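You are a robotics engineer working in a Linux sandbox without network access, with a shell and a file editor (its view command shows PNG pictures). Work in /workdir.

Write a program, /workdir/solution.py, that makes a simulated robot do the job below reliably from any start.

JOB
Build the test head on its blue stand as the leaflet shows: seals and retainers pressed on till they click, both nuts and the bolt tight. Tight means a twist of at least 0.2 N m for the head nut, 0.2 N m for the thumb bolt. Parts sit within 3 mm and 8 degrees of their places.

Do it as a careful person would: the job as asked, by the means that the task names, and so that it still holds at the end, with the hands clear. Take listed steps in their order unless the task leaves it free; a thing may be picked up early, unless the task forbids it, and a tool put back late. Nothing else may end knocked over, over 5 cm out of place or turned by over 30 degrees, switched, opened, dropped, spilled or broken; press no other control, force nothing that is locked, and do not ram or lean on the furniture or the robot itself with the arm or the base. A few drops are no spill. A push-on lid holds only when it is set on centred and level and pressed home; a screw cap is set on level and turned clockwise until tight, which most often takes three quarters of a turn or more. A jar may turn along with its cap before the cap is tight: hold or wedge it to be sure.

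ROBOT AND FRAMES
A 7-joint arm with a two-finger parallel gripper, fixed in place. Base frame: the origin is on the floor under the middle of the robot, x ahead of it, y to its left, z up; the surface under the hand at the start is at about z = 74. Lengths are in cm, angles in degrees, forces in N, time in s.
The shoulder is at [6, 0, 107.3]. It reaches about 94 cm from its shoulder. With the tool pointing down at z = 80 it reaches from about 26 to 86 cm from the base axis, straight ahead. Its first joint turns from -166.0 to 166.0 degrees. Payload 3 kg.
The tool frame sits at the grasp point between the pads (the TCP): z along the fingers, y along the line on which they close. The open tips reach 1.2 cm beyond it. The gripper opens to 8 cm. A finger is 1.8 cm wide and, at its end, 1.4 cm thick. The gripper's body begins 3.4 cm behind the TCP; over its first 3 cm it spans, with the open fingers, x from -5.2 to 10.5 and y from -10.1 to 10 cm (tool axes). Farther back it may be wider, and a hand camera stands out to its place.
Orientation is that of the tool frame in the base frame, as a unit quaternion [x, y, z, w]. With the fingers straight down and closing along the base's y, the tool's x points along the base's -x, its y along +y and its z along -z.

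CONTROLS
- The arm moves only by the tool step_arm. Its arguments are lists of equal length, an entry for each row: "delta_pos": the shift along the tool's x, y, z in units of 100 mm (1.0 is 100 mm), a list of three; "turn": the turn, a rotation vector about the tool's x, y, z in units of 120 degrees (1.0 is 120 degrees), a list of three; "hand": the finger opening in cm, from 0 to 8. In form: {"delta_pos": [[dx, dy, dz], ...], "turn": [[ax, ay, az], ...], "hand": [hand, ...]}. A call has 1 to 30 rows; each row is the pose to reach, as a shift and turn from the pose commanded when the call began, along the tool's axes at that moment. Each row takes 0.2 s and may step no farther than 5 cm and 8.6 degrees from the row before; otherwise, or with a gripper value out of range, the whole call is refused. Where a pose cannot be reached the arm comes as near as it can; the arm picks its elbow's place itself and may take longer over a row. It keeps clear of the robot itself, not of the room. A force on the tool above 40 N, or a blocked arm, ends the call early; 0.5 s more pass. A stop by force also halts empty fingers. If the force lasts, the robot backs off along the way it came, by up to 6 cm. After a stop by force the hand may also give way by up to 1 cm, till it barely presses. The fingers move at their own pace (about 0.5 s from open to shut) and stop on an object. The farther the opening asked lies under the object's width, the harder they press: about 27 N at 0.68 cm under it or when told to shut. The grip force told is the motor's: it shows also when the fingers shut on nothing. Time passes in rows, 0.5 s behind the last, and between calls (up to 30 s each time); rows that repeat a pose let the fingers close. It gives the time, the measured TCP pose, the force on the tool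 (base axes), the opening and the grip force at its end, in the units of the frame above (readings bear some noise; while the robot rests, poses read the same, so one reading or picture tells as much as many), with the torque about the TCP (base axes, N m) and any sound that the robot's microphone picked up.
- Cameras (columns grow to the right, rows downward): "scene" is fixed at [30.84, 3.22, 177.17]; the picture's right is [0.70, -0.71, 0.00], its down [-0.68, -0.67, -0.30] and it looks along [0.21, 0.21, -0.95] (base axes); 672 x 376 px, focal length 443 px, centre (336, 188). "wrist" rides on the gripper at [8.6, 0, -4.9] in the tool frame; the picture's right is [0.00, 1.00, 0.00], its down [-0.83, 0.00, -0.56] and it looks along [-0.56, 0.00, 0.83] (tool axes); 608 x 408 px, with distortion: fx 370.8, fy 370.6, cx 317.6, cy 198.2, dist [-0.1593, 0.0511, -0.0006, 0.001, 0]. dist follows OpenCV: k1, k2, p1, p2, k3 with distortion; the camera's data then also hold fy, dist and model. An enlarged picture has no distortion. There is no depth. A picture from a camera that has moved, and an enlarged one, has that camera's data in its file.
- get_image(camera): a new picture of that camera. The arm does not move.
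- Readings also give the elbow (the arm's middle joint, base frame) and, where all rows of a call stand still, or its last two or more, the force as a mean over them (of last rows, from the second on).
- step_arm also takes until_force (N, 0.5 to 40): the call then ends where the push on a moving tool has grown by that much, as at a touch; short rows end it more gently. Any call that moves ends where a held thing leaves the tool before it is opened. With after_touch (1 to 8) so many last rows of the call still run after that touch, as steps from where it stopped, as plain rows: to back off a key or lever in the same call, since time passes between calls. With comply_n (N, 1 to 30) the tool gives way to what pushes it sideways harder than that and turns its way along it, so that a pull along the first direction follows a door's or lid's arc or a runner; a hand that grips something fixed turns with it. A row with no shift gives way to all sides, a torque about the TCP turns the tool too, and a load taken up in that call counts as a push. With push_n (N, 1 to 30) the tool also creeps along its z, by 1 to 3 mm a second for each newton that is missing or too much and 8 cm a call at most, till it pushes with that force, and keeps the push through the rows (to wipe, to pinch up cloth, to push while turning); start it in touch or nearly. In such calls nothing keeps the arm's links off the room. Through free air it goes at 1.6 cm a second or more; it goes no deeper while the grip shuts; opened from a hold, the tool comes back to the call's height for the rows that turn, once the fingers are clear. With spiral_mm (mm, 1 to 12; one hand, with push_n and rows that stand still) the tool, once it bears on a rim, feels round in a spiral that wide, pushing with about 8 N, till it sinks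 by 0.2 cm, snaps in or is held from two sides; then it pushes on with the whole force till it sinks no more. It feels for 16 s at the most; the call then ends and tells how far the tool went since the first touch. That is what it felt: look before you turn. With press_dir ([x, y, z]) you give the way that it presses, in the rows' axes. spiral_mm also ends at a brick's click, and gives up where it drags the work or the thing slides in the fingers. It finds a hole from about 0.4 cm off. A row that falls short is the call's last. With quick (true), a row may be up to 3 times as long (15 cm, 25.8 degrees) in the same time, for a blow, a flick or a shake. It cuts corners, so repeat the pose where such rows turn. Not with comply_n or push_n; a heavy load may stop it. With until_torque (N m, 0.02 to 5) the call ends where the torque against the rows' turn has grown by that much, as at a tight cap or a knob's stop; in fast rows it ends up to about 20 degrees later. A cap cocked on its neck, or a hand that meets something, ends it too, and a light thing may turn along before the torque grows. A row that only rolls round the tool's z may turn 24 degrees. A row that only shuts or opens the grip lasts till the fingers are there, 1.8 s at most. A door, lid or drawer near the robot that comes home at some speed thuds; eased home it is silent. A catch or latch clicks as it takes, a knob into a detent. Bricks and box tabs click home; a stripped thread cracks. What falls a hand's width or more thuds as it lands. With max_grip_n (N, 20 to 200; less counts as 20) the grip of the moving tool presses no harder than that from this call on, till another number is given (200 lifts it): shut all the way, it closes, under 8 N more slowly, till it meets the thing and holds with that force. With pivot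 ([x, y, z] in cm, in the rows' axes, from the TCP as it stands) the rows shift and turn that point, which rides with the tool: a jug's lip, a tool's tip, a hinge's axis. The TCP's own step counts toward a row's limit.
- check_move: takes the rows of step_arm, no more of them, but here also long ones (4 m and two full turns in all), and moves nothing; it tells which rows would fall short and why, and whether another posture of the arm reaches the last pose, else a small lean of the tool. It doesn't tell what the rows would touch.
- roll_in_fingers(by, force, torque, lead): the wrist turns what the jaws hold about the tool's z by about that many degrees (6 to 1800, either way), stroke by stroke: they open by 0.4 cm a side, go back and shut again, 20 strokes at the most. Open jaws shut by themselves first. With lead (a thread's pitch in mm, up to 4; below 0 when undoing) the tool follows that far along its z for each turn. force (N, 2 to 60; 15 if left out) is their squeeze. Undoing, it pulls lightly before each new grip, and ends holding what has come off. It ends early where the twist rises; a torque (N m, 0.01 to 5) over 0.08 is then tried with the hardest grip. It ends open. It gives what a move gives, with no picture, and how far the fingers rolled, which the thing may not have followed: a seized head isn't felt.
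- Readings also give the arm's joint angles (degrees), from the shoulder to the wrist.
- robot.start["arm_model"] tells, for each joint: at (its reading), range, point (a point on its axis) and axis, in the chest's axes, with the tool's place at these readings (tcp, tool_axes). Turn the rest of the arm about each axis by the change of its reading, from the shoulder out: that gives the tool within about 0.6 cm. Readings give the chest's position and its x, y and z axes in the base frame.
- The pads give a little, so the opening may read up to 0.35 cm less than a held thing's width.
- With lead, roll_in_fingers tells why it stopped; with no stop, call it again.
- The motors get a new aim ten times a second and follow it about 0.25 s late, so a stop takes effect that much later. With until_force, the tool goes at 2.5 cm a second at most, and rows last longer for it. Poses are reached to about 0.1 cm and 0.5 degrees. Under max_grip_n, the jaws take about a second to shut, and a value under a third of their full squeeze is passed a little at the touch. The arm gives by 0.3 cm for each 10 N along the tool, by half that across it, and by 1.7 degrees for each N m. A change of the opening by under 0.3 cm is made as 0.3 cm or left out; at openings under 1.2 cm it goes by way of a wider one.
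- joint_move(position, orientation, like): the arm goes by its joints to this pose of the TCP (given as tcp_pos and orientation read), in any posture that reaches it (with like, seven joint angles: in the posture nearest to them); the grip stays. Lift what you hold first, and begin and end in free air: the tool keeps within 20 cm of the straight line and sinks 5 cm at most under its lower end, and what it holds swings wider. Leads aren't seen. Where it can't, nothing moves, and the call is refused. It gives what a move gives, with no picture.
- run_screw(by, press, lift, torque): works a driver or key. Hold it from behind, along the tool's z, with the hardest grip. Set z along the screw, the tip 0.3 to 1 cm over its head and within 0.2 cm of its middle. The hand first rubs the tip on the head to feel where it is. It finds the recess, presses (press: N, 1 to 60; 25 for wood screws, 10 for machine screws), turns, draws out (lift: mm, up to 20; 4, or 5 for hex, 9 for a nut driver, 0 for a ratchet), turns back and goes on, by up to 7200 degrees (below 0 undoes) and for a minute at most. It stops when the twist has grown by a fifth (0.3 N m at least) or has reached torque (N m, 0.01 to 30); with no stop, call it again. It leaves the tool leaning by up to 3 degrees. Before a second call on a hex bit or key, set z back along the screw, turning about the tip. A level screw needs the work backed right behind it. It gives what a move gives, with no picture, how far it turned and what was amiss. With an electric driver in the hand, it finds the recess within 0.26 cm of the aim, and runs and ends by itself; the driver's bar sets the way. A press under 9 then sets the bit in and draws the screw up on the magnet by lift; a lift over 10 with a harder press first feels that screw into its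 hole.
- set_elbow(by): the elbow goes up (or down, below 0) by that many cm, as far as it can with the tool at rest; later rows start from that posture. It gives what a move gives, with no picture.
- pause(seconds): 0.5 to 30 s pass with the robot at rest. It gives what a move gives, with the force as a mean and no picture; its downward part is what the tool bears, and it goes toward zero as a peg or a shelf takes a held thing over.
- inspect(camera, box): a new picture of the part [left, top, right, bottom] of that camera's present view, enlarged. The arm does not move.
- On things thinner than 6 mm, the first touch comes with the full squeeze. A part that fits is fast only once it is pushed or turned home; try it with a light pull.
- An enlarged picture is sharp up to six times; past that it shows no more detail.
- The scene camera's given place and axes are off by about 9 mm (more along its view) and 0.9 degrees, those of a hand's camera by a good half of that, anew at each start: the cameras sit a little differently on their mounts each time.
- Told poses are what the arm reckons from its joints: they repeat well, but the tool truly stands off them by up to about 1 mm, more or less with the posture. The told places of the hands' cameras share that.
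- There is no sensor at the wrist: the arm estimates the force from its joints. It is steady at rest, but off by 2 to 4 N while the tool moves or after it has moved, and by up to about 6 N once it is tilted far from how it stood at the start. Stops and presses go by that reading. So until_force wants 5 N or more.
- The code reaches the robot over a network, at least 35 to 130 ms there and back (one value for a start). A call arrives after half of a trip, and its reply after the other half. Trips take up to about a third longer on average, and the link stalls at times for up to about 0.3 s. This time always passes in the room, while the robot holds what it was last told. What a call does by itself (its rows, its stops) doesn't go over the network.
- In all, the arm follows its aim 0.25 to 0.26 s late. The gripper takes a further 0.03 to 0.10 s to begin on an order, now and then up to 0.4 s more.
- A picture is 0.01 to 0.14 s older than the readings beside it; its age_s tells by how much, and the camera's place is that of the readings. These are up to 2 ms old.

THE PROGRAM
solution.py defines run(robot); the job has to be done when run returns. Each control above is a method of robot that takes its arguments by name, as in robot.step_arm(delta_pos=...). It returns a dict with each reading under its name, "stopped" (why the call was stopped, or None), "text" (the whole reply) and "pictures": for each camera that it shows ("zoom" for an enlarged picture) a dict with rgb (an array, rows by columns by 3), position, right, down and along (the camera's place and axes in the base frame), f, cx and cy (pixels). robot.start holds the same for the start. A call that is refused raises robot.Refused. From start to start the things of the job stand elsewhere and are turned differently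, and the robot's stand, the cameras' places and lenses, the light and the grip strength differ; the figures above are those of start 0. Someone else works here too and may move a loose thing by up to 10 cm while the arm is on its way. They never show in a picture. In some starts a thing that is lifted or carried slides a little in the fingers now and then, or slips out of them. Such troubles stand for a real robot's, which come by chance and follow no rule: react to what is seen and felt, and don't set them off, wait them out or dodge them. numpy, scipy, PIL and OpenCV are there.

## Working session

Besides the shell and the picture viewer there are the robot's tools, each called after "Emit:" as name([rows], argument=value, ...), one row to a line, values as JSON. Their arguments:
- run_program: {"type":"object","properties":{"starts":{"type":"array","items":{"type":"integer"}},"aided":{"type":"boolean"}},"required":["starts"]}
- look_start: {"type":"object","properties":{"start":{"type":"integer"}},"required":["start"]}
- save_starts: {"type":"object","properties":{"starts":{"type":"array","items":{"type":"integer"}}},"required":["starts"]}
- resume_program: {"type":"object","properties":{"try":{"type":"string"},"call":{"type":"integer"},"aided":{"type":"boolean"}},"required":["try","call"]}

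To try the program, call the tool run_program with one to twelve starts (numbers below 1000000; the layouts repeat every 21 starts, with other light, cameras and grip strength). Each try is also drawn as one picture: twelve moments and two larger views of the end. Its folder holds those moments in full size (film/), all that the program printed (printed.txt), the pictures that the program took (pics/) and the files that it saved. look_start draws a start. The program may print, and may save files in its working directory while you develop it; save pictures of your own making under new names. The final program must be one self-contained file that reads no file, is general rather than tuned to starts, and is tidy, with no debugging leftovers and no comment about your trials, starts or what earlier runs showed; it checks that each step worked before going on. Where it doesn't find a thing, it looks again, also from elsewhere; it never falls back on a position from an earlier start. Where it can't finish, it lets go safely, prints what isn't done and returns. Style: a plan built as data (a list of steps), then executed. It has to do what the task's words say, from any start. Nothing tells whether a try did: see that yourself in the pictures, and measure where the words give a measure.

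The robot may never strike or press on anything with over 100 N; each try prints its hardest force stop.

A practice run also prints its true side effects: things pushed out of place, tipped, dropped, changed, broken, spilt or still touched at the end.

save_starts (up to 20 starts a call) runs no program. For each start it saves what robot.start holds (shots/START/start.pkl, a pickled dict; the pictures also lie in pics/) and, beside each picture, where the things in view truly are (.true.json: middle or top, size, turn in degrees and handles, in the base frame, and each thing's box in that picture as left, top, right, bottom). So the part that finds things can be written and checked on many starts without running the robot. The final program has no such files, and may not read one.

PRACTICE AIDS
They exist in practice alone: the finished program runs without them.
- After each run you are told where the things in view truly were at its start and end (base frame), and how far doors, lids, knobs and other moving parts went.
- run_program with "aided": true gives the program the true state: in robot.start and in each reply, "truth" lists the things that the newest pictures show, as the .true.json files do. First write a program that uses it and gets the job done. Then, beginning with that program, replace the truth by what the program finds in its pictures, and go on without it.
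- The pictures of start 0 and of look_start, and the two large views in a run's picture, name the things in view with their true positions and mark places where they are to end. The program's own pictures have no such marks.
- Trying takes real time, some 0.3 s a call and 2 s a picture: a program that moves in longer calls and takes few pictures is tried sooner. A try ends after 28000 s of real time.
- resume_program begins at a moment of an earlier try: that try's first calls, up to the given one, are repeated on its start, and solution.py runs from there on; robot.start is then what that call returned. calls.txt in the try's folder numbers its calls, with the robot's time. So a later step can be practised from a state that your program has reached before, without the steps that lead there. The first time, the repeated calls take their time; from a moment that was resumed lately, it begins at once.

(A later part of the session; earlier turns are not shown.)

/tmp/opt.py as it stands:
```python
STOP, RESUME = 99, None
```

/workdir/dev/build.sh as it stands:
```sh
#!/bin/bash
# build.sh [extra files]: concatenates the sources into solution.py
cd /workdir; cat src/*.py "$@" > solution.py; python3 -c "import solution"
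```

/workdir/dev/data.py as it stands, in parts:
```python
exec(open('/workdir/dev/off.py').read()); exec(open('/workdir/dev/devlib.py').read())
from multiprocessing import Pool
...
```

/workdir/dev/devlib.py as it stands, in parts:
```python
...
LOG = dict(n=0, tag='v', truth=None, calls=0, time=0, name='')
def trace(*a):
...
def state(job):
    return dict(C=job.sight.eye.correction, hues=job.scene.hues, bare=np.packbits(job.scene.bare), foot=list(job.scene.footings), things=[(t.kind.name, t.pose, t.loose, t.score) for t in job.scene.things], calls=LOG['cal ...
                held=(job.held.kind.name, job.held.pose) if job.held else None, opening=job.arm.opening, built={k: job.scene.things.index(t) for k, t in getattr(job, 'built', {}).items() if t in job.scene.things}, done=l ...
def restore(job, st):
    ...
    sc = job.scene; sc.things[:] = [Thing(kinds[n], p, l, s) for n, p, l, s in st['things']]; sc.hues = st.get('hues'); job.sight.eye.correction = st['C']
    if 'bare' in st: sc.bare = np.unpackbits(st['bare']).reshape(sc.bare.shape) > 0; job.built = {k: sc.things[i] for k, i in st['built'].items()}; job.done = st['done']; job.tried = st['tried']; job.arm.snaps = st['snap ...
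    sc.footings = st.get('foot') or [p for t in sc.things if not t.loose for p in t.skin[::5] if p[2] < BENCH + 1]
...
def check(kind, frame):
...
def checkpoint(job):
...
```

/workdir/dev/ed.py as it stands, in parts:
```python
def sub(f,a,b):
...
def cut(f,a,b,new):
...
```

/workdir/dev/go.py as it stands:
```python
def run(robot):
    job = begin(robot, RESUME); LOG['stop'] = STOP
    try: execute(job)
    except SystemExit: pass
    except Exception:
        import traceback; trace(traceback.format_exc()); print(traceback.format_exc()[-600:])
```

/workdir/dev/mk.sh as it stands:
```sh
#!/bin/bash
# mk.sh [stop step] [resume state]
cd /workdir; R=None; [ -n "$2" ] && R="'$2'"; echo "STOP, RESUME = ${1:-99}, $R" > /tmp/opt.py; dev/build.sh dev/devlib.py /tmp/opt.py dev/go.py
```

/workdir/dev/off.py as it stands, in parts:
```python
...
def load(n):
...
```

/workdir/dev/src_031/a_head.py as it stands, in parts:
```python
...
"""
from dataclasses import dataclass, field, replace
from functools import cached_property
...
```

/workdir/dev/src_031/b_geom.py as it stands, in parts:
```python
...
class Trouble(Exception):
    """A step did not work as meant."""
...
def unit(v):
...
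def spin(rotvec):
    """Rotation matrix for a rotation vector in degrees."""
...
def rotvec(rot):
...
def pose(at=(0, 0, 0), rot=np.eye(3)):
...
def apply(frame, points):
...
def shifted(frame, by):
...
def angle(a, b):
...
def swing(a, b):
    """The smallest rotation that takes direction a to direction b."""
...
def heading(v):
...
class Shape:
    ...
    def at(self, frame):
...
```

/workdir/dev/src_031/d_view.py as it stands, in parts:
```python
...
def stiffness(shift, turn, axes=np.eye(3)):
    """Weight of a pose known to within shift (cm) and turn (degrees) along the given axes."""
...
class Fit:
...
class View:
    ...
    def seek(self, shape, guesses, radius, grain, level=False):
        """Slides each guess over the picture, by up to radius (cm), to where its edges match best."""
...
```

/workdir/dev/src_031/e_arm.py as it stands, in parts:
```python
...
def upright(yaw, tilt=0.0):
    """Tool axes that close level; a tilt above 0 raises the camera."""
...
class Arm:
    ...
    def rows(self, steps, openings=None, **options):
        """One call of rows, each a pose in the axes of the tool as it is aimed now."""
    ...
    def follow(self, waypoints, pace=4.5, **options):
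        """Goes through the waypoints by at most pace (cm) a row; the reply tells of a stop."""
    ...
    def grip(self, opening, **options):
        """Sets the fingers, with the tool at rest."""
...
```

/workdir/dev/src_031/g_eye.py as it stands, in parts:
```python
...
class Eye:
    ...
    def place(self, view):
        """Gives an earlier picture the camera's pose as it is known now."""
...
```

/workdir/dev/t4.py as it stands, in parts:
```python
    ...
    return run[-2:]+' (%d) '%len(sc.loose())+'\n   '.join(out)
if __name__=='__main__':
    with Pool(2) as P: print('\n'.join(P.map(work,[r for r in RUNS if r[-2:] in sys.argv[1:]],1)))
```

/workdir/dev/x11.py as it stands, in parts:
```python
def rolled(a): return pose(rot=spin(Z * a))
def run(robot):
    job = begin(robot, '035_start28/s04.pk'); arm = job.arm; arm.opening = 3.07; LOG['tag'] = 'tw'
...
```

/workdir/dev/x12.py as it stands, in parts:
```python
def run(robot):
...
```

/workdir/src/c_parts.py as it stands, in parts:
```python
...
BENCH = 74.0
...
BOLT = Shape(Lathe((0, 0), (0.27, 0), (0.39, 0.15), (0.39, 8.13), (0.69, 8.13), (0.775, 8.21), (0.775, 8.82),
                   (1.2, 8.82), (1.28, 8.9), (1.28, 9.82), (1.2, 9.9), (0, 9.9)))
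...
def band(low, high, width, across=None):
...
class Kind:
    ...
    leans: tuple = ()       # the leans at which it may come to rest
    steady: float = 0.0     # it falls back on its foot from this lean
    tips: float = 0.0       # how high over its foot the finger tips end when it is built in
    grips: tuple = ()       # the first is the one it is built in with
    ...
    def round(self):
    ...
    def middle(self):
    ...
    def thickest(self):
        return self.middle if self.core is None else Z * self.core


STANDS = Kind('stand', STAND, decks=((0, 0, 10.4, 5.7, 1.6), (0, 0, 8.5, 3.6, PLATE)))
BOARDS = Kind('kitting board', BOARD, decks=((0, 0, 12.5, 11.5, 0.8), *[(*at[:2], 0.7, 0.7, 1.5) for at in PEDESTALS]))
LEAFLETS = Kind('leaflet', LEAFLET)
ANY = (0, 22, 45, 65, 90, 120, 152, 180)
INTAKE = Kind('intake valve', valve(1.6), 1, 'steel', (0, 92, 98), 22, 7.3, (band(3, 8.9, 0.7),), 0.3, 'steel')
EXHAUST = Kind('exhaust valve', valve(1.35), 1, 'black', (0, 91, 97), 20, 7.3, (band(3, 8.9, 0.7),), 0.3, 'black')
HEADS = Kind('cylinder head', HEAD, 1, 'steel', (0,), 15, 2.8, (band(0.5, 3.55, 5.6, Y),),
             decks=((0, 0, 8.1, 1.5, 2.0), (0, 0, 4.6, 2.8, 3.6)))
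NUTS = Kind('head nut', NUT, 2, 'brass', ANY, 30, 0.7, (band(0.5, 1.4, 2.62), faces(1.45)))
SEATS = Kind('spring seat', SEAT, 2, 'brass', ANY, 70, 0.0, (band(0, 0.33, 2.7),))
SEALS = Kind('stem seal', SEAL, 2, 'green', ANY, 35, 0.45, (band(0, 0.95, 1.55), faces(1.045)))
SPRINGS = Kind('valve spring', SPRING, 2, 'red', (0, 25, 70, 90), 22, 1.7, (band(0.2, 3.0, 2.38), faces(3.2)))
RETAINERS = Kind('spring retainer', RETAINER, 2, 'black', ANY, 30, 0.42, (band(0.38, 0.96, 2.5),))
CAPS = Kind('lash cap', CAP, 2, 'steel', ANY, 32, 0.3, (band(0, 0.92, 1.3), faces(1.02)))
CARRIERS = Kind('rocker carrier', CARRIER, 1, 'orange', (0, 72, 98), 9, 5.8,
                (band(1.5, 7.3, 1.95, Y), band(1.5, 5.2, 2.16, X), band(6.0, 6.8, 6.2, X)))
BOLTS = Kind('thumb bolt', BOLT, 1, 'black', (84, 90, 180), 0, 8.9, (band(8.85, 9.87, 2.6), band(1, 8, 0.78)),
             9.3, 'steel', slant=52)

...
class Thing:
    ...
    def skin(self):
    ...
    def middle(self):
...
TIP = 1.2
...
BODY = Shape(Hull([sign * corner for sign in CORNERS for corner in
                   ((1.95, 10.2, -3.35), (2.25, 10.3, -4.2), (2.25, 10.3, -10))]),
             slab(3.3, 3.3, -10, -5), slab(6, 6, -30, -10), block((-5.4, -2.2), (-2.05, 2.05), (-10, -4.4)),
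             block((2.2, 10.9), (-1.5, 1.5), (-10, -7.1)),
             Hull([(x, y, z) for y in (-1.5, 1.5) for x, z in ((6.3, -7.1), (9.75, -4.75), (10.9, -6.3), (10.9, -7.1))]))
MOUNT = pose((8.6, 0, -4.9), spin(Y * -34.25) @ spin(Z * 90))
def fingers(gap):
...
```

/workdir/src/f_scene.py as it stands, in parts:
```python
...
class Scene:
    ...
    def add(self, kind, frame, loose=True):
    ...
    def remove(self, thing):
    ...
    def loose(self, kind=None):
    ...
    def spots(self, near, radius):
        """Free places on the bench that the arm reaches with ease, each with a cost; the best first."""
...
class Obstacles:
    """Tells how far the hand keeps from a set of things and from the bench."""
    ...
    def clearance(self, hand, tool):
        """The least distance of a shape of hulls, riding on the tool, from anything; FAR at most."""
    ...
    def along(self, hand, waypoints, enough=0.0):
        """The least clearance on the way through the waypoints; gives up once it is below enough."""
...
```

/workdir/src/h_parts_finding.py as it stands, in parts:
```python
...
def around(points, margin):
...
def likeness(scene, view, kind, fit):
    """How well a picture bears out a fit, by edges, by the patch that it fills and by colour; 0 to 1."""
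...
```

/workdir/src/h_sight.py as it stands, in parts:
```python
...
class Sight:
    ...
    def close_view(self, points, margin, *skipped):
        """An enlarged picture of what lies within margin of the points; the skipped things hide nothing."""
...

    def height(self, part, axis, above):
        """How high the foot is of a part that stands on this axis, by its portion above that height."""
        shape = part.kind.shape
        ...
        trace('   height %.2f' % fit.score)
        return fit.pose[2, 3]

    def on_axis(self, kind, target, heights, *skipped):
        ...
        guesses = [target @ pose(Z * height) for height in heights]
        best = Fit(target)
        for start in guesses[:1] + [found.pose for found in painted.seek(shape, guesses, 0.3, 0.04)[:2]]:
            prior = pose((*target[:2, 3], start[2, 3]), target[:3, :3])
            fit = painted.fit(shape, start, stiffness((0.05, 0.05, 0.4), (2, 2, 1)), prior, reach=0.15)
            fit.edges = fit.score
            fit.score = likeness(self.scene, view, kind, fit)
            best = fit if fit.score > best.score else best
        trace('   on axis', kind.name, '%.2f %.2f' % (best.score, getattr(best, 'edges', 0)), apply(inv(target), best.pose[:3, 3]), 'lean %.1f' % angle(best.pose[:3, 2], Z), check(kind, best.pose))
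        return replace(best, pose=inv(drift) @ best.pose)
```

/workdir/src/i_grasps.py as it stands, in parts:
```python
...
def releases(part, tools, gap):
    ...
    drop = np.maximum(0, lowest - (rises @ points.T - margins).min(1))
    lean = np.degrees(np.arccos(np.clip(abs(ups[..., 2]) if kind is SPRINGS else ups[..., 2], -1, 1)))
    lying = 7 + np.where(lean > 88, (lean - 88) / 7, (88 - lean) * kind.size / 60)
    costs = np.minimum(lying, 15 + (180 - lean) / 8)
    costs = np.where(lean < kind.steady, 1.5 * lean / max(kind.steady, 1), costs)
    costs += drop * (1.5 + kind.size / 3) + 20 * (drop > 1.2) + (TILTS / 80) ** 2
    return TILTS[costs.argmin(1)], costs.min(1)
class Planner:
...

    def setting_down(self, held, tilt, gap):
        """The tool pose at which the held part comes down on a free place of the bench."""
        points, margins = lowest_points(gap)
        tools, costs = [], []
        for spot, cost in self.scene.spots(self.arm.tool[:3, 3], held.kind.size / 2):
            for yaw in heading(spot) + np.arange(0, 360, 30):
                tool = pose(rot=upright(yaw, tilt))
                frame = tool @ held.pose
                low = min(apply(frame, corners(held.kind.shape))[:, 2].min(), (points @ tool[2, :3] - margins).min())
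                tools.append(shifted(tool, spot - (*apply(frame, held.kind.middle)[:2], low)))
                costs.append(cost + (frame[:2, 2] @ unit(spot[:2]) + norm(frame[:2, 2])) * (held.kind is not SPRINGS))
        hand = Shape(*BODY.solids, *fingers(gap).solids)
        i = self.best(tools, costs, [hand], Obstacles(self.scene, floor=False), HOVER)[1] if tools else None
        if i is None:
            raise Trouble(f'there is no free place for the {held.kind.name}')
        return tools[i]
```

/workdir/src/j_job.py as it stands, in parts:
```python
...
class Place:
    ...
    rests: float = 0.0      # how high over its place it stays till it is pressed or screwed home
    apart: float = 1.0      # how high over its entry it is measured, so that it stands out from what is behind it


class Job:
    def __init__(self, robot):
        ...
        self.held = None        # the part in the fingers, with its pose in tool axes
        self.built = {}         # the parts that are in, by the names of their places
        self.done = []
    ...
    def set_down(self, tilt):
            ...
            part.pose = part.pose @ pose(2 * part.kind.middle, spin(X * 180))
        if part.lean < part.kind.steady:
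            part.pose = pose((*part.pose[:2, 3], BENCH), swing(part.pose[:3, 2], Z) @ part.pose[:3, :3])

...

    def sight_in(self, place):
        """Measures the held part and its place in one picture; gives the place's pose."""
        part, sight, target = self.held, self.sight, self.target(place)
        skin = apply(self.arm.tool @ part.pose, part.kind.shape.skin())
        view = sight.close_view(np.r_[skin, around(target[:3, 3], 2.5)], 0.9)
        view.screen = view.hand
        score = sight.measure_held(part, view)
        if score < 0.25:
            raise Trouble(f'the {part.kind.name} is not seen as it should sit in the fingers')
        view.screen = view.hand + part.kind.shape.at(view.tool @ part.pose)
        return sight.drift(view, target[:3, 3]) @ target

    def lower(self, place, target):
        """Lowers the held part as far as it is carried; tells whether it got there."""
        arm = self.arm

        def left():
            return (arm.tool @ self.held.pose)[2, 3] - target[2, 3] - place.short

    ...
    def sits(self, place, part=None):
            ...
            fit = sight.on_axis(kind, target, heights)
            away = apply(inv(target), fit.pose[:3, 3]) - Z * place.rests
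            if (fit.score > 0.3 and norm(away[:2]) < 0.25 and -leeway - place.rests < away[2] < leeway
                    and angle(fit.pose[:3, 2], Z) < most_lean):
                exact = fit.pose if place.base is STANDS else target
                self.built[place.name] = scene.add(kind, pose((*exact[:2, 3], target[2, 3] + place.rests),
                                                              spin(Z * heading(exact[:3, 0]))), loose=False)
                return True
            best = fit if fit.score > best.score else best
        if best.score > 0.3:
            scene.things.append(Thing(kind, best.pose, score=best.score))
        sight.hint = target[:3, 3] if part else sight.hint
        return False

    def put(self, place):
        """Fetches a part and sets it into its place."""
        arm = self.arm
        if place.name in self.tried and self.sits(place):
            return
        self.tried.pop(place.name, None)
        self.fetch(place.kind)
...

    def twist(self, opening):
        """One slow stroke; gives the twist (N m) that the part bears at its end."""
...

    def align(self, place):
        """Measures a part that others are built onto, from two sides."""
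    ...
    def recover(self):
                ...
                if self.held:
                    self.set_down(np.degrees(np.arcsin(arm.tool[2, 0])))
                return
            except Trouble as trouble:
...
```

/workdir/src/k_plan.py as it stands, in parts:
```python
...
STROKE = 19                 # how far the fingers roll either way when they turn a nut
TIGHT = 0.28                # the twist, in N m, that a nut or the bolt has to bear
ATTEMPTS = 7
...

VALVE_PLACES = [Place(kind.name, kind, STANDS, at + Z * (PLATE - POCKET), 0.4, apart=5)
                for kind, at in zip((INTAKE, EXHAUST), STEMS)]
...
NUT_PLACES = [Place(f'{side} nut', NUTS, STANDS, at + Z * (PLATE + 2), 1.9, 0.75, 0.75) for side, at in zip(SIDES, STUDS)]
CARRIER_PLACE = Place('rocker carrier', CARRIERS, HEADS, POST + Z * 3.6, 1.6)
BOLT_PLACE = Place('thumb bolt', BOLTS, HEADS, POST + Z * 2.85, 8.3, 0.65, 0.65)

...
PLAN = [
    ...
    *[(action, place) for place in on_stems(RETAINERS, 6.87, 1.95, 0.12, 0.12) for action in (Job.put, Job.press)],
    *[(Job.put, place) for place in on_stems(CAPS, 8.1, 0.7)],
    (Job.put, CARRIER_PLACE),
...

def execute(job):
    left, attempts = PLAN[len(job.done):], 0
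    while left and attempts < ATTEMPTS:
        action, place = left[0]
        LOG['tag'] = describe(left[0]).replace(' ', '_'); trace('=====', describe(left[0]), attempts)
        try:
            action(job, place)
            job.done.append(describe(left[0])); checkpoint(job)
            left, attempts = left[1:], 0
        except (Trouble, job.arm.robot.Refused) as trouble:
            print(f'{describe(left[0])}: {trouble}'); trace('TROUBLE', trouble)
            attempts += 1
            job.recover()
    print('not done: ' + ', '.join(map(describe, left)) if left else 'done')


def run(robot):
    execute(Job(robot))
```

View /tmp/sheet.png

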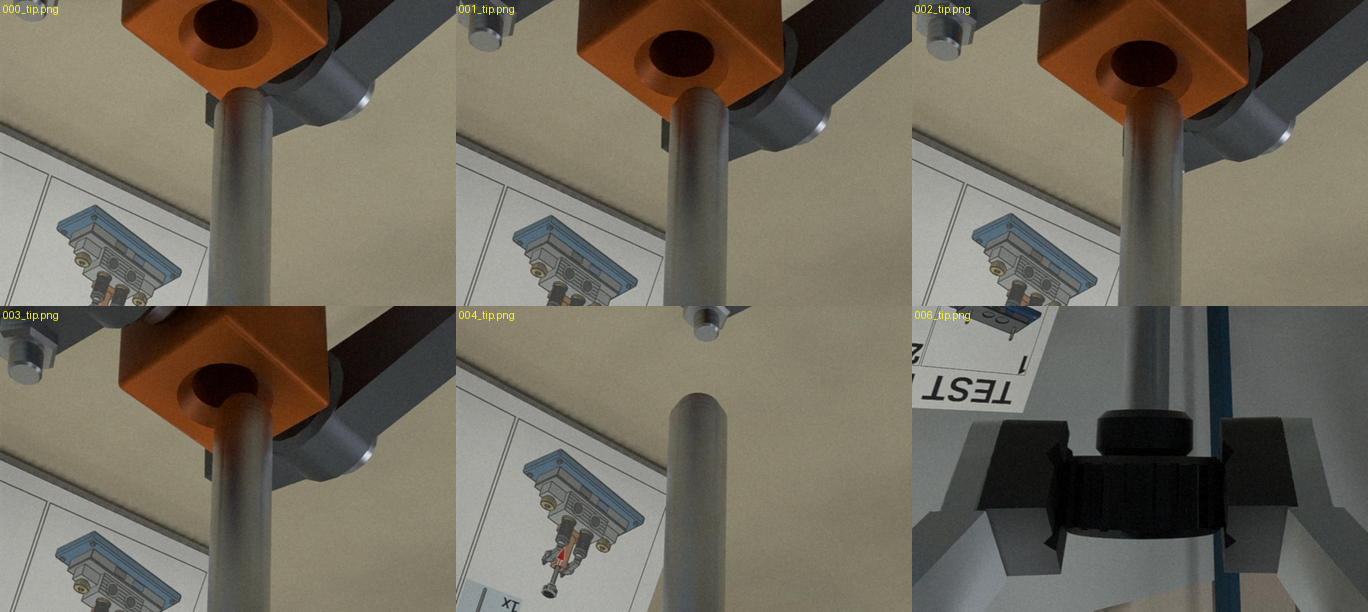

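```bash
cd /workdir; grep -h "on axis" runs/031_*/log.txt runs/035_*/log.txt | sed -E 's/^\[[^]]*\] +on axis //; s/  +/ /g; s/\b0\./\./g' | cut -c1-110 | sort | awk '{print}' | head -90; cat > /tmp/v.py <<'E'
exec(open('/workdir/dev/data.py').read())
def jobof(run,n):
    d=load(glob.glob(f'/workdir/runs/{run}/{n:03d}_*.png')[0]); st0=pickle.load(open(sorted(glob.glob(f'/workdir/runs/{run}/s*.pk'))[0],'rb'))
    class R: start=st0['start']; Refused=Exception
    job=Job(R); restore(job,d['state']); job.arm.joints=np.array(d['q']); job.arm.tool=d['told']@inv(MOUNT); job.arm.gap=d['gap']; return job,d
E
cp /tmp/v.py dev/jobof.py; cat >> /tmp/v.py <<'E'
job,d=jobof('035_start11',85); sc=job.scene; b=max(sc.loose(BOLTS),key=lambda t:t.score); print(b.pose,b.lean,b.skin[:,2].min())
print([(t.kind.name,t.middle.round(0),round(t.score,2)) for t in sc.things if norm(t.middle-b.middle)<25])
tools,costs=pinches(sc,b,BOLTS.grips[0]); sl=np.degrees(np.arccos(np.clip(-tools[:,:3,2]@b.pose[:3,2],-1,1))); k=sl<52; print(k.sum(),sl[k].round(),job.planner.strain(tools[k]))
for t in tools[k][:6]:
    print([(o.kind.name,round(Obstacles(sc,*[x for x in sc.things if x is not o],floor=False).along(BODY+fingers(3.1),[t,t@HOVER],-9),2)) for o in sc.things if Obstacles(sc,*[x for x in sc.things if x is not o],floor=False).along(BODY+fingers(3.1),[t,t@HOVER],-9)<.3])
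E
OMP_NUM_THREADS=1 python3 /tmp/v.py
```

```text
cylinder head .41 .59 [ .05 -.01 .02] lean .5 | err [-.04 .11 -.04] t0
cylinder head .43 .68 [.06 . .02] lean .3 | err [ .09 .09 -.03] t0
cylinder head .44 .55 [-. .07 -.05] lean .2 | err [-.03 .09 -.1 ] t0
cylinder head .47 .69 [-.04 -.05 .02] lean .6 | err [ .08 .01 -.03] t0
cylinder head .59 .66 [-.08 .03 -. ] lean .4 | err [ .07 -.14 -.04] t0
cylinder head .62 .69 [.05 .06 .01] lean .3 | err [ .05 .05 -.05] t0
exhaust valve .08 .18 [ .02 .02 -.45] lean 1.9 | err [ 31.95 -18.39 2.82] t0
exhaust valve .19 .35 [ .09 -.09 .32] lean 1.3 | err [ 32.1 -18.35 3.61] t0
exhaust valve .21 .37 [ .01 -.07 .12] lean 1.6 | err [ 32.03 -18.15 3.39] t0
exhaust valve .33 .75 [-.03 -. -.27] lean 1.4 | err [ .19 .17 -.29] t0
exhaust valve .35 .65 [-.04 .04 .32] lean 1.8 | err [ .07 -.02 .29] t0
exhaust valve .35 .68 [-.06 -.01 .1 ] lean .9 | err [-.02 .11 .06] t0
exhaust valve .36 .77 [ .03 -.04 -.17] lean .9 | err [ .03 .07 -.2 ] t0
exhaust valve .37 .76 [ .01 .02 -.25] lean .5 | err [ .1 .13 -.25] t0
exhaust valve .44 .83 [ .03 .01 -.24] lean 1.0 | err [ .15 .12 -.23] t0
head nut .46 .73 [-.01 . .8 ] lean .6 | err [.13 .04 . ] t0
head nut .51 .79 [-.04 .01 .73] lean .5 | err [ .11 -.03 -.02] t0
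head nut .52 .78 [-.04 .03 .74] lean .5 | err [ .1 -.02 -.01] t0
head nut .53 .74 [-.02 .01 .75] lean .6 | err [-.04 .03 -.02] t0
head nut .54 .72 [.01 .01 .76] lean .9 | err [-.1 .03 . ] t0
head nut .54 .73 [-.02 -.02 .76] lean 1.1 | err [-.01 .02 -. ] t0
head nut .68 .74 [-.02 .02 .77] lean .7 | err [ .12 -.12 -. ] t0
head nut .77 .75 [-.02 -. .76] lean .6 | err [ .02 -.02 -.02] t0
intake valve .35 .64 [ .02 -.01 -.03] lean .2 | err [ .08 .03 -.04] t0
intake valve .44 .68 [-.04 -.04 -.11] lean .6 | err [ .05 .01 -.12] t0
lash cap .48 .80 [-.02 -.07 .05] lean .5 | err [.15 .01 .01] t0
lash cap .53 .81 [ .02 -.04 .04] lean .3 | err [.09 .04 .03] t0
lash cap .76 .74 [-.01 -.02 .08] lean .6 | err [-.09 -.06 .13] t0
lash cap .76 .80 [-.02 -.03 .09] lean .5 | err [-.02 -.05 .1 ] t0
rocker carrier .00 .00 [-. -. .] lean .1 | err [-36.15 16.27 7.9 ] t84
rocker carrier .12 .22 [-.01 .01 -.2 ] lean 1.5 | err [-36.23 16.31 7.72] t84
rocker carrier .14 .25 [ .01 .07 -.25] lean 1.3 | err [-36.19 16.33 7.62] t84
rocker carrier .55 .68 [ . .01 -. ] lean .2 | err [-.01 .03 -.02] t0
rocker carrier .58 .70 [-.04 .02 -. ] lean .2 | err [-. -. -.02] t0
rocker carrier .58 .73 [-.02 .02 -. ] lean .0 | err [ .09 .05 -. ] t0
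rocker carrier .68 .75 [.02 . . ] lean .1 | err [ .03 -.1 -.02] t0
spring retainer .52 .73 [.01 .01 .05] lean .3 | err [ .05 -.01 -.02] t0
spring retainer .58 .79 [.01 .05 .16] lean .6 | err [ .04 -.02 -.02] t0
spring retainer .58 .84 [-.05 .03 .16] lean .2 | err [ .09 -.03 -.02] t0
spring retainer .59 .82 [-.05 .01 .11] lean .3 | err [ .08 .06 -.03] t0
spring seat .63 .71 [ .02 -. -.01] lean .3 | err [ .04 -.01 .05] t0
spring seat .64 .71 [ .05 -.01 .03] lean .6 | err [ .03 -.07 .05] t0
spring seat .64 .78 [.07 .06 .03] lean .3 | err [.19 .06 .06] t0
spring seat .65 .79 [.06 .05 .02] lean .3 | err [.2 .05 .03] t0
stem seal .68 .75 [-.02 .02 .1 ] lean .5 | err [ .03 .03 -.02] t0
stem seal .69 .73 [ .04 -.01 .13] lean .2 | err [ .02 .03 -.06] t0
stem seal .69 .80 [-.02 -.01 .16] lean .3 | err [ .18 -.08 .01] t0
stem seal .72 .79 [. .01 .16] lean .2 | err [ .09 .01 -.01] t0
thumb bolt .17 .29 [ .02 .01 -.81] lean 1.5 
thumb bolt .21 .31 [ .01 . -.04] lean 1.1 | err [ 22.33 -23.8 6.34] t0
thumb bolt .28 .37 [-.02 .01 .63] lean 3.6 
thumb bolt .28 .39 [-. -.01 .04] lean 1.7 
thumb bolt .28 .39 [.01 .02 .58] lean 3.2 
thumb bolt .29 .40 [ .01 -.01 .24] lean 1.8 | err [ 22.31 -23.92 6.61] t0
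thumb bolt .38 .46 [ .01 -. .06] lean .4 
thumb bolt .59 .62 [-.01 -.02 .7 ] lean .1 | err [ .09 -.12 -.04] t0
valve spring .68 .72 [-.03 -.04 -.09] lean 1.6 | err [ .03 -.01 -.13] t0
valve spring .72 .76 [-. -.08 .04] lean 1.1 | err [ .06 .04 -.02] t0
valve spring .76 .74 [.06 .05 .01] lean .9 | err [ .03 -.01 -.06] t0
valve spring .84 .84 [ .11 -.04 .04] lean 1.4 | err [ .16 -.03 -.03] t0
[[ 0.88  0.04 -0.48 33.6 ]
 [-0.48  0.09 -0.87 61.39]
 [ 0.01  0.99  0.1  74.49]
 [ 0.    0.    0.    1.  ]] 84.08651079509508 74.13214962459799
[('stand', array([48., 41., 78.]), 0.0), ('exhaust valve', array([41., 52., 79.]), np.float64(0.5)), ('head nut', array([21., 69., 75.]), np.float64(0.47)), ('intake valve', array([37., 34., 79.]), np.float64(0.55)), ('cylinder head', array([48., 41., 80.]), 0.0), ('head nut', array([43., 46., 80.]), 0.0), ('thumb bolt', array([31., 57., 75.]), np.float64(0.44))]
44 [48. 48. 48. 48. 48. 48. 48. 48. 48. 42. 42. 42. 42. 42. 42. 42. 42. 42. 36. 36. 36. 36. 36. 36. 36. 36. 36. 30. 30. 30. 30. 30. 30. 30. 30. 48. 48. 48. 48. 48. 48. 48. 48. 48.] [inf inf inf inf inf inf inf inf inf inf inf inf inf inf inf inf inf inf inf inf inf inf inf inf inf inf inf inf inf inf inf inf inf inf inf inf inf inf inf inf inf inf inf inf]
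[('thumb bolt', np.float64(0.18))]
[('thumb bolt', np.float64(0.18))]
[('thumb bolt', np.float64(0.18))]
[('thumb bolt', np.float64(0.18))]
[('thumb bolt', np.float64(0.18))]
[('thumb bolt', np.float64(0.18))]
```

```bash
cd /workdir; cp -r src dev/src_035; cat > /tmp/p.py <<'E'
exec(open('/workdir/dev/ed.py').read())
# --- steadiness by direction
sub('c','''    steady: float = 0.0     # it falls back on its foot from this lean
''','''    steady: tuple = 1e-6    # it falls back on its foot from this lean; or from these, along x and y
''')
sub('c','''        return self.middle if self.core is None else Z * self.core
''','''        return self.middle if self.core is None else Z * self.core

    def tipping(self, ups):
        """How near it is to tipping over with these of its directions upward; below 1 it comes to stand."""
        leans = np.degrees(np.arccos(np.clip(abs(ups[..., 2]) if self is SPRINGS else ups[..., 2], -1, 1)))
        return leans * norm(unit(ups[..., :2] + 1e-9) / self.steady, axis=-1)
''')
sub('c',"'orange', (0, 72, 98), 9, 5.8,","'orange', (0, 72, 82, 98), (18, 9), 5.8,")
sub('c',"(84, 90, 180), 0, 8.9, (band(8.85, 9.87, 2.6), band(1, 8, 0.78)),\n             9.3, 'steel', slant=52)","(84, 90, 180), tips=8.9,\n             grips=(band(8.85, 9.87, 2.6), band(1, 8, 0.78)), core=9.3, shank='steel', slant=52)")
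sub('i','''    lean = np.degrees(np.arccos(np.clip(abs(ups[..., 2]) if kind is SPRINGS else ups[..., 2], -1, 1)))
''','''    lean, tipping = np.degrees(np.arccos(np.clip(ups[..., 2], -1, 1))), kind.tipping(ups)
''')
sub('i','''    costs = np.where(lean < kind.steady, 1.5 * lean / max(kind.steady, 1), costs)
''','''    costs = np.where(tipping < 1, 1.5 * tipping, costs)
''')
cut('i','    def setting_down(','        if i is None:\n            raise Trouble(f\'there is no free place','''    def setting_down(self, held, tilt, gap):
        """The tool pose at which the held part comes down on a free place, where it can be taken again."""
        def again(tool):
            frame = tool @ held.pose
            if held.kind.tipping(frame[2, :3]) < 1:
                return pose(tool[:3, 3], upright(heading(tool[:3, 1]) - 90))
            return pose(tool[:3, 3] + Z, upright(heading(frame[:3, 2]), 45))

        points, margins = lowest_points(gap)
        tools, costs = [], []
        for spot, cost in self.scene.spots(self.arm.tool[:3, 3], held.kind.size / 2):
            for yaw in heading(spot) + np.arange(0, 360, 30):
                tool = pose(rot=upright(yaw, tilt))
                frame = tool @ held.pose
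                low = min(apply(frame, corners(held.kind.shape))[:, 2].min(), (points @ tool[2, :3] - margins).min())
                tools.append(shifted(tool, spot - (*apply(frame, held.kind.middle)[:2], low)))
                costs.append(cost)
        hand, obstacles, i = BODY + fingers(gap), Obstacles(self.scene, floor=False), None
        if tools:
            costs = costs + np.minimum(5, self.strain([again(tool) for tool in tools]))
            i = self.best(tools, costs, [hand], obstacles, HOVER,
                          lambda tool: max(0.05, obstacles.clearance(hand, again(tool)) - 1))[1]
''')
sub('j','''        if part.lean < part.kind.steady:
''','''        if part.kind.tipping(part.pose[2, :3]) < 1:
''')
sub('j','''                    self.set_down(np.degrees(np.arcsin(arm.tool[2, 0])))
''','''                    part = replace(self.held, pose=arm.tool @ self.held.pose)
                    self.set_down(releases(part, arm.tool[None], arm.gap + 1)[0][0])
''')
# --- the bolt in the fingers
sub('h','''    def height(self, part, axis, above):''','''    def measure_bolt(self, bolt):
        """Puts right how the bolt sits in the fingers: its knob may have slid, and its tip swung about that."""
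        def seen(height, around_it):
            frame = self.arm.tool @ bolt.pose @ pose(Z * height)
            view, shape = self.close_view(apply(frame, around_it), 1.6), BOLT.at(pose(-Z * height))
            view.screen = view.hand
            start = view.seek(shape, [frame], 1.1, 0.03)[0].pose
            fit = view.fit(shape, start, stiffness((0.1, 0.1, 0.003), 0.2, view.frame[:3, :3]), reach=0.06)
            trace('   bolt', '%.2f' % fit.score, apply(inv(view.tool), fit.pose[:3, 3]) - apply(bolt.pose, Z * height))
            return apply(inv(view.tool), fit.pose[:3, 3]), apply(inv(view.tool), view.eye), fit.score

        length = BOLTS.core
        knob, _, knob_score = seen(length, [-Z * 0.8, Z * 0.2])
        bolt.pose = shifted(bolt.pose, knob - apply(bolt.pose, Z * length))
        tip, eye, tip_score = seen(0, [Z * 0, Z * 1])
        tips = tip + np.outer(np.arange(-3, 3, 0.01), unit(tip - eye))
        tip = tips[abs(norm(tips - knob, axis=1) - length).argmin()]
        turn = swing(bolt.pose[:3, 2], knob - tip)
        bolt.pose = pose(knob, turn) @ pose(-knob) @ bolt.pose
        trace('   swung', rotvec(turn), check(BOLTS, self.arm.tool @ bolt.pose))
        return min(knob_score, tip_score)

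    def height(self, part, axis, above):''')
sub('h','''        """How high the foot is of a part that stands on this axis, by its portion above that height."""''','''        """How high the foot is of a part that stands on this axis, by its portion above that height; or None."""''')
sub('h','''        return fit.pose[2, 3]
''','''        return fit.pose[2, 3] if fit.score > 0.4 else None
''')
sub('h','''            fit.edges = fit.score
            fit.score = likeness(self.scene, view, kind, fit)
''','''            trace('      edges %.2f' % fit.score)
            fit.score = min(likeness(self.scene, view, kind, fit), fit.score - 0.21)
''')
sub('h',"""'%.2f %.2f' % (best.score, getattr(best, 'edges', 0))""","""'%.2f' % best.score""")
cut('j','    def sight_in(self, place):','    def lower(','''    def sight_in(self, place):
        """Measures the held part and then its place, in one picture if that serves; gives the place's pose."""
        part, sight, target = self.held, self.sight, self.target(place)
        if part.kind is BOLTS:
            score = sight.measure_bolt(part)
            self.arm.follow([self.over(shifted(target, Z * (place.entry + 1)))], 1)
            view = sight.close_view(around(target[:3, 3] + Z * place.entry, 2), 0.9)
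        else:
            skin = apply(self.arm.tool @ part.pose, part.kind.shape.skin())
            view = sight.close_view(np.r_[skin, around(target[:3, 3], 2.5)], 0.9)
            view.screen = view.hand
            score = sight.measure_held(part, view)
        if score < 0.25:
            raise Trouble(f'the {part.kind.name} is not seen as it should sit in the fingers')
        view.screen = view.hand + part.kind.shape.at(view.tool @ part.pose)
        return sight.drift(view, target[:3, 3] + Z * place.entry * (part.kind is BOLTS)) @ target

''')
sub('k',"POST + Z * 2.85, 8.3, 0.65, 0.65)","POST + Z * 2.85, 8.3, 0.65, 0.65, apart=4)")
# --- tightening
cut('j','    def twist(self, opening):','    def align(','''    def resists(self, part, opening):
        """One slow stroke; tells whether the part bore the twist that counts as tight."""
        arm, end = self.arm, self.arm.tool
        arm.follow([end @ pose(rot=spin(-Z * 2 * STROKE)), end @ pose(rot=spin(Z * (4 - 2 * STROKE)))])
        arm.grip(0)
        gripped = abs(arm.gap - part.kind.grips[0].width) < 0.4
        tight = arm.rows([pose(rot=spin(Z * roll)) for roll in range(2, 2 * STROKE - 3, 2)], until_torque=TIGHT)['stopped']
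        trace('resists', gripped, arm.gap, tight)
        arm.grip(opening)
        arm.follow([end])
        return gripped and 'torque' in str(tight)

    def tighten(self, place):
        """Screws a part down till it is at its place and bears a hard twist."""
        arm, part, kind, target = self.arm, self.built[place.name], place.kind, self.target(place)
        opening, tips = kind.grips[0].width + 0.45, kind.grips[0].a[2] + (0.3 if kind is NUTS else 0)
        tool = self.above(part, tips, opening, (-STROKE, STROKE))
        arm.grip(opening)
        axis, heights = tool[:2, 3], []
        for _ in range(14):
            home = pose((*axis, part.pose[2, 3] + tips + TIP), tool[:3, :3] @ spin(Z * STROKE))
            if arm.follow([home], 0.6, until_force=12)['stopped'] and arm.tool[2, 3] > home[2, 3] + 0.3:
                raise Trouble(f'the fingers do not get round the {kind.name}')
            for _ in range(int(np.clip(heights[-1] / 0.05, 2, 5)) if heights else 0):
                self.strokes(opening)
            height = self.sight.height(part, axis, tips - 1.5)
            if height is None:
                raise Trouble(f'the {kind.name} is not seen between the fingers')
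            heights.append(np.clip(height - target[2, 3], 0, place.rests + 0.2))
            part.pose[2, 3] = target[2, 3] + heights[-1]
            trace('screw %.3f' % (height - target[2, 3]), arm.force, check(kind, part.pose))
            if len(heights) > 1 and heights[-1] < 0.2 and heights[-2] - heights[-1] < 0.07 and self.resists(part, opening):
                break
        else:
            raise Trouble(f'the {kind.name} does not get tight')
        for _ in range(2):
            self.strokes(opening)
        arm.follow([shifted(arm.tool, Z * 4)], 1.5)
        part.pose = target

''')
sub('k',"TIGHT = 0.28 ","TIGHT = 0.3  ")
E
python3 /tmp/p.py; python3 - <<'E'
exec(open('/workdir/dev/ed.py').read())
print(open('/workdir/dev/ed.py').read())
E
dev/mk.sh
```

```text
def sub(f,a,b):
    f='/workdir/src/'+[n for n in __import__('os').listdir('/workdir/src') if n.startswith(f+'_') and (f!='h' or 'sight' in n)][0] if len(f)==1 else '/workdir/src/'+f
    s=open(f).read(); assert s.count(a)==1,(f,a[:60],s.count(a)); open(f,'w').write(s.replace(a,b))
def cut(f,a,b,new):
    f='/workdir/src/'+[n for n in __import__('os').listdir('/workdir/src') if n.startswith(f+'_') and (f!='h' or 'sight' in n)][0] if len(f)==1 else '/workdir/src/'+f
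    s=open(f).read(); assert s.count(a)==1,(f,a[:60],s.count(a)); i=s.index(a); j=s.index(b,i+1) if b else len(s); open(f,'w').write(s[:i]+new+s[j:])
```

```bash
cd /workdir; cat > /tmp/p.py <<'E'
exec(open('/workdir/dev/ed.py').read())
cut('h','        best = Fit(target)\n        for start in guesses[:1]','        trace(\'   on axis\'','''        fits = [painted.fit(shape, start, stiffness((0.05, 0.05, 0.4), (2, 2, 1)),
                            pose((*target[:2, 3], start[2, 3]), target[:3, :3]), reach=0.15)
                for start in guesses[:1] + [found.pose for found in painted.seek(shape, guesses, 0.3, 0.04)[:2]]]
        likes = [likeness(self.scene, view, kind, fit) for fit in fits]
        best = fits[np.argmax(likes)]
        best.score *= min(1, max(likes) / 0.3)
''')
sub('h',"""kind.name, '%.2f' % best.score, apply(inv(target)""","""kind.name, '%.2f %.2f' % (best.score, max(likes)), apply(inv(target)""")
cut('j','''            away = apply(inv(target), fit.pose[:3, 3]) - Z * place.rests''','''    def put(self''','''            away = apply(inv(target), fit.pose[:3, 3])
            if (fit.score > 0.52 and norm(away[:2]) < 0.25 and -leeway < away[2] < place.rests + leeway
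                    and angle(fit.pose[:3, 2], Z) < most_lean):
                exact = fit.pose if place.base is STANDS else target
                at = (*exact[:2, 3], target[2, 3] + np.clip(away[2], 0, place.rests))
                self.built[place] = scene.add(kind, pose(at, spin(Z * heading(exact[:3, 0]))), loose=False)
                return True
            best = fit if fit.score > best.score else best
        if best.score > 0.52:
            scene.things.append(Thing(kind, best.pose, score=best.score))
        sight.hint = target[:3, 3] if part else sight.hint
        return False

''')
s=open('/workdir/src/j_job.py').read().replace('[place.name]','[place]').replace('place.name in self.tried','place in self.tried').replace('self.tried.pop(place.name, None)','self.tried.pop(place, None)').replace('by the names of their places','by their places')
open('/workdir/src/j_job.py','w').write(s)
sub('j','''so that it stands out from what is behind it
''','''so that it stands out from what is behind it
    until: Kind = None      # it can be knocked off till a part of this kind is in
''')
s=open('/workdir/src/j_job.py').read()+'''
    def knocked_off(self, current):
        """Looks again at the part being worked on and at those that stand free; gives the places now empty."""
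        kinds, empty = [place.kind for place in self.built], []
        for place, part in list(self.built.items()):
            if place is current or (place.until and place.until not in kinds):
                self.scene.remove(self.built.pop(place))
                try:
                    if not self.sits(place):
                        self.sight.hint = part.middle
                        empty.append(place)
                except Trouble:
                    self.built[place] = part
                    self.scene.things.append(part)
        return empty
'''
open('/workdir/src/j_job.py','w').write(s)
sub('k',"0.4, apart=5)","0.4, apart=5, until=HEADS)")
sub('k',"POST + Z * 3.6, 1.6)","POST + Z * 3.6, 1.6, until=BOLTS)")
sub('k',"on_stems(CAPS, 8.1, 0.7)","on_stems(CAPS, 8.1, 0.7, until=CARRIERS)")
cut('k','def execute(job):','def run(robot):','''def execute(job):
    left, failures = PLAN[len(job.done):], Counter()
    while left and failures[left[0]] < ATTEMPTS:
        action, place = step = left[0]
        LOG['tag'] = describe(step).replace(' ', '_'); trace('=====', describe(step), failures[step])
        try:
            action(job, place)
            left = left[1:]
            job.done = PLAN[:PLAN.index(left[0])] if left else PLAN; checkpoint(job)
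        except (Trouble, job.arm.robot.Refused) as trouble:
            print(f'{describe(step)}: {trouble}'); trace('TROUBLE', trouble)
            failures[step] += 1
            job.recover()
            empty = job.knocked_off(place)
            left = [other for other in PLAN if other in left or other[1] in empty]
    print('not done: ' + ', '.join(map(describe, left)) if left else 'done')


''')
sub('a','from dataclasses','from collections import Counter\nfrom dataclasses')
d=open('/workdir/dev/devlib.py').read()
d=d.replace("built={k: job.scene","built={k.name: job.scene").replace("done=list(getattr(job, 'done', []))","done=[0] * len(getattr(job, 'done', []))").replace("tried=dict(getattr(job, 'tried', {}))","tried={k.name: v for k, v in getattr(job, 'tried', {}).items()}")
d=d.replace("job.built = {k: sc.things[i] for k, i in st['built'].items()}; job.done = st['done']; job.tried = st['tried']","PL = {p.name: p for _, p in PLAN if p}; job.built = {PL[k]: sc.things[i] for k, i in st['built'].items()}; job.done = st['done']; job.tried = {PL[k]: v for k, v in st['tried'].items()}")
open('/workdir/dev/devlib.py','w').write(d)
E
python3 /tmp/p.py; dev/mk.sh; cat > dev/t6.py <<'E'
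# chains of regrasps from every way of lying
exec(open('/workdir/dev/jobof.py').read())
def lie(kind,lean,side,yaw,at):
    R=spin(Z*yaw)@spin(X*lean)@spin(Z*side); p=pose(rot=R); m=apply(p,kind.middle); return pose((at[0]-m[0],at[1]-m[1],BENCH-apply(p,corners(kind.shape))[:,2].min()),R)
REST={INTAKE:[97.5],EXHAUST:[96.6],NUTS:[48,90,180],SEATS:[150,180],SEALS:[90,180],SPRINGS:[90],RETAINERS:[50,90,180],CAPS:[90,180],BOLTS:[84,180],HEADS:[90,180]}
CASES=[(k.name,l,0) for k in REST for l in REST[k]]+[('rocker carrier',71,0),('rocker carrier',98,180),('rocker carrier',81,90)]
def work(c):
    name,lean,side=c; kind=[k for k in KINDS if k.name==name][0]; out=[]
    for yaw in (10,100,190,280):
        job,d=jobof('035_start11',85); sc=job.scene
        for t in sc.loose(): sc.remove(t)
        p=sc.add(kind,lie(kind,lean,side,yaw,(22,62))); s=''
        for k in range(4):
            if job.planner.building_grasp(p): s+=' OK'; break
            g=job.planner.moving_grasp(p)
            if not g: s+=' NONE'; break
            held=replace(p,pose=inv(g.tool)@p.pose); job.arm.tool=g.tool; sc.remove(p)
            try: T=job.planner.setting_down(held,g.tilt,g.grip.width+1.6)
            except Trouble: s+=' NOSPOT'; break
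            F=T@held.pose; l=angle(F[:3,2],Z); s+=' %.0f>%.0f:%.0f(%.1f)'%(np.degrees(np.arcsin(g.tool[2,0])),g.tilt,l,apply(F,corners(kind.shape))[:,2].min()-BENCH)
            m=apply(F,kind.middle)
            if kind.tipping(F[2,:3])<1: R=swing(F[:3,2]*np.sign(F[2,2]),Z)@F[:3,:3]; R=R if R[2,2]>0 else R@spin(X*180)
            else:
                to=min(REST.get(kind,[lean]),key=lambda a:abs(a-l)); R=spin(unit(np.cross(Z,F[:3,2]))*(to-l))@F[:3,:3]
            q=pose(rot=R); mm=apply(q,kind.middle); p=sc.add(kind,pose((m[0]-mm[0],m[1]-mm[1],BENCH-apply(q,corners(kind.shape))[:,2].min()),R))
        out.append(s)
    return '%s %d: '%(name,lean)+' |'.join(out)
if __name__=='__main__':
    with Pool(2) as P: print('\n'.join(P.map(work,[c for c in CASES if len(sys.argv)<2 or any(a in c[0] for a in sys.argv[1:])],1)))
E
time OMP_NUM_THREADS=1 python3 dev/t6.py 2>&1 | cut -c1-260
```

```text
intake valve 97:  48>-48:1(-0.0) OK | 48>-48:1(0.0) OK | 36>-48:14(0.0) OK | 48>-48:1(0.0) OK
exhaust valve 96:  48>-48:1(0.0) OK | 48>-48:1(0.0) OK | 36>-48:13(-0.0) OK | 48>-48:1(-0.0) OK
head nut 48:  0>48:0(0.0) OK | 24>-24:0(0.0) OK | 24>-24:0(0.0) OK | 0>48:0(0.0) OK
head nut 90:  48>-30:12(0.0) OK | 48>-30:12(0.0) OK | 36>-30:24(0.0) OK | 48>-30:12(0.0) OK
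head nut 180:  48>-30:102(0.0) 48>-30:12(0.0) OK | 48>-30:102(0.0) 48>-30:12(0.0) OK | 48>-30:102(0.0) 48>-30:12(0.0) OK | 48>-30:102(0.0) 48>-30:12(0.0) OK
spring seat 150:  48>-36:66(0.3) OK | 48>-36:66(0.3) OK | -30>54:66(0.3) OK | 48>-36:66(0.3) OK
spring seat 180:  48>-30:102(0.0) 48>-36:66(0.3) OK | 48>-30:102(0.0) 48>-36:66(0.3) OK | 48>-30:102(0.0) 48>-36:66(0.3) OK | 48>-30:102(0.0) 48>-36:66(0.3) OK
stem seal 90:  48>-12:30(0.0) OK | 30>-30:30(0.0) OK | 30>-30:30(0.0) OK | -12>48:30(0.0) OK
stem seal 180:  48>-30:102(0.0) 30>-30:30(0.0) OK | 48>-30:102(0.0) 30>-30:30(-0.0) OK | 48>-30:102(0.0) 30>-30:30(0.0) OK | 48>-30:102(0.0) 30>-30:30(0.0) OK
valve spring 90:  48>-36:6(0.0) OK | 48>-36:6(0.0) OK | 48>-36:174(0.0) OK | 48>-36:174(0.0) OK
spring retainer 50:  0>48:2(0.1) OK | 42>-6:2(0.0) OK | 12>-30:8(0.1) OK | 42>-6:2(0.0) OK
spring retainer 90:  48>-24:18(0.0) OK | 48>-24:18(0.0) OK | 36>-30:24(0.0) OK | 48>-24:18(0.0) OK
spring retainer 180:  48>-30:102(0.0) 48>-24:18(0.0) OK | 48>-30:102(0.0) 48>-24:18(0.0) OK | 48>-30:102(0.0) 48>-24:18(0.0) OK | 48>-30:102(0.0) 48>-24:18(0.0) OK
lash cap 90:  48>-24:18(0.1) OK | 30>-30:30(0.1) OK | 30>-30:30(0.1) OK | -12>48:30(0.0) OK
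lash cap 180:  48>-30:102(0.1) 30>-30:30(0.1) OK | 48>-30:102(0.1) 30>-30:30(0.1) OK | 48>-30:102(0.1) 30>-30:30(0.1) OK | 48>-30:102(0.1) 30>-30:30(0.1) OK
thumb bolt 84:  OK | OK | 24>-60:0(0.0) OK | OK
thumb bolt 180:  60>-30:90(0.0) OK | 60>-30:90(0.0) OK | 60>-30:90(0.0) OK | 60>-30:90(0.0) OK
cylinder head 90:  NONE | NONE | NONE | NONE
cylinder head 180:  24>-60:96(0.0) 42>-42:6(-0.0) OK | 24>-60:96(0.0) 42>-42:6(-0.0) OK | 24>-60:96(0.0) 42>-42:6(0.0) OK | 24>-60:96(0.0) 42>-42:6(0.0) OK
rocker carrier 71:  54>-18:1(0.0) OK | 30>-42:1(0.0) OK | 30>-42:1(0.0) OK | 36>-36:1(0.0) OK
rocker carrier 98:  54>-42:2(0.0) OK | 42>-54:2(0.0) OK | 30>-60:8(0.0) OK | 48>-48:2(0.0) OK
rocker carrier 81:  -6>60:15(0.0) OK | -6>60:15(0.0) OK | -6>60:15(-0.0) OK | -6>60:15(0.0) OK
real	1m0.632s
user	1m57.949s
sys	0m1.084s
```

```bash
cd /workdir; cat > /tmp/p.py <<'E'
exec(open('/workdir/dev/ed.py').read())
sub('c','return leans * norm(','return (leans + 0.01) * norm(')
E
python3 /tmp/p.py; dev/mk.sh; OMP_NUM_THREADS=1 python3 dev/t6.py bolt | cut -c1-200
```

```text
thumb bolt 84:  OK | OK | 6>12:90(0.0) OK | OK
thumb bolt 180:  60>-30:90(0.0) OK | 60>-30:90(0.0) OK | 60>-30:90(0.0) OK | 60>-30:90(0.0) OK
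```

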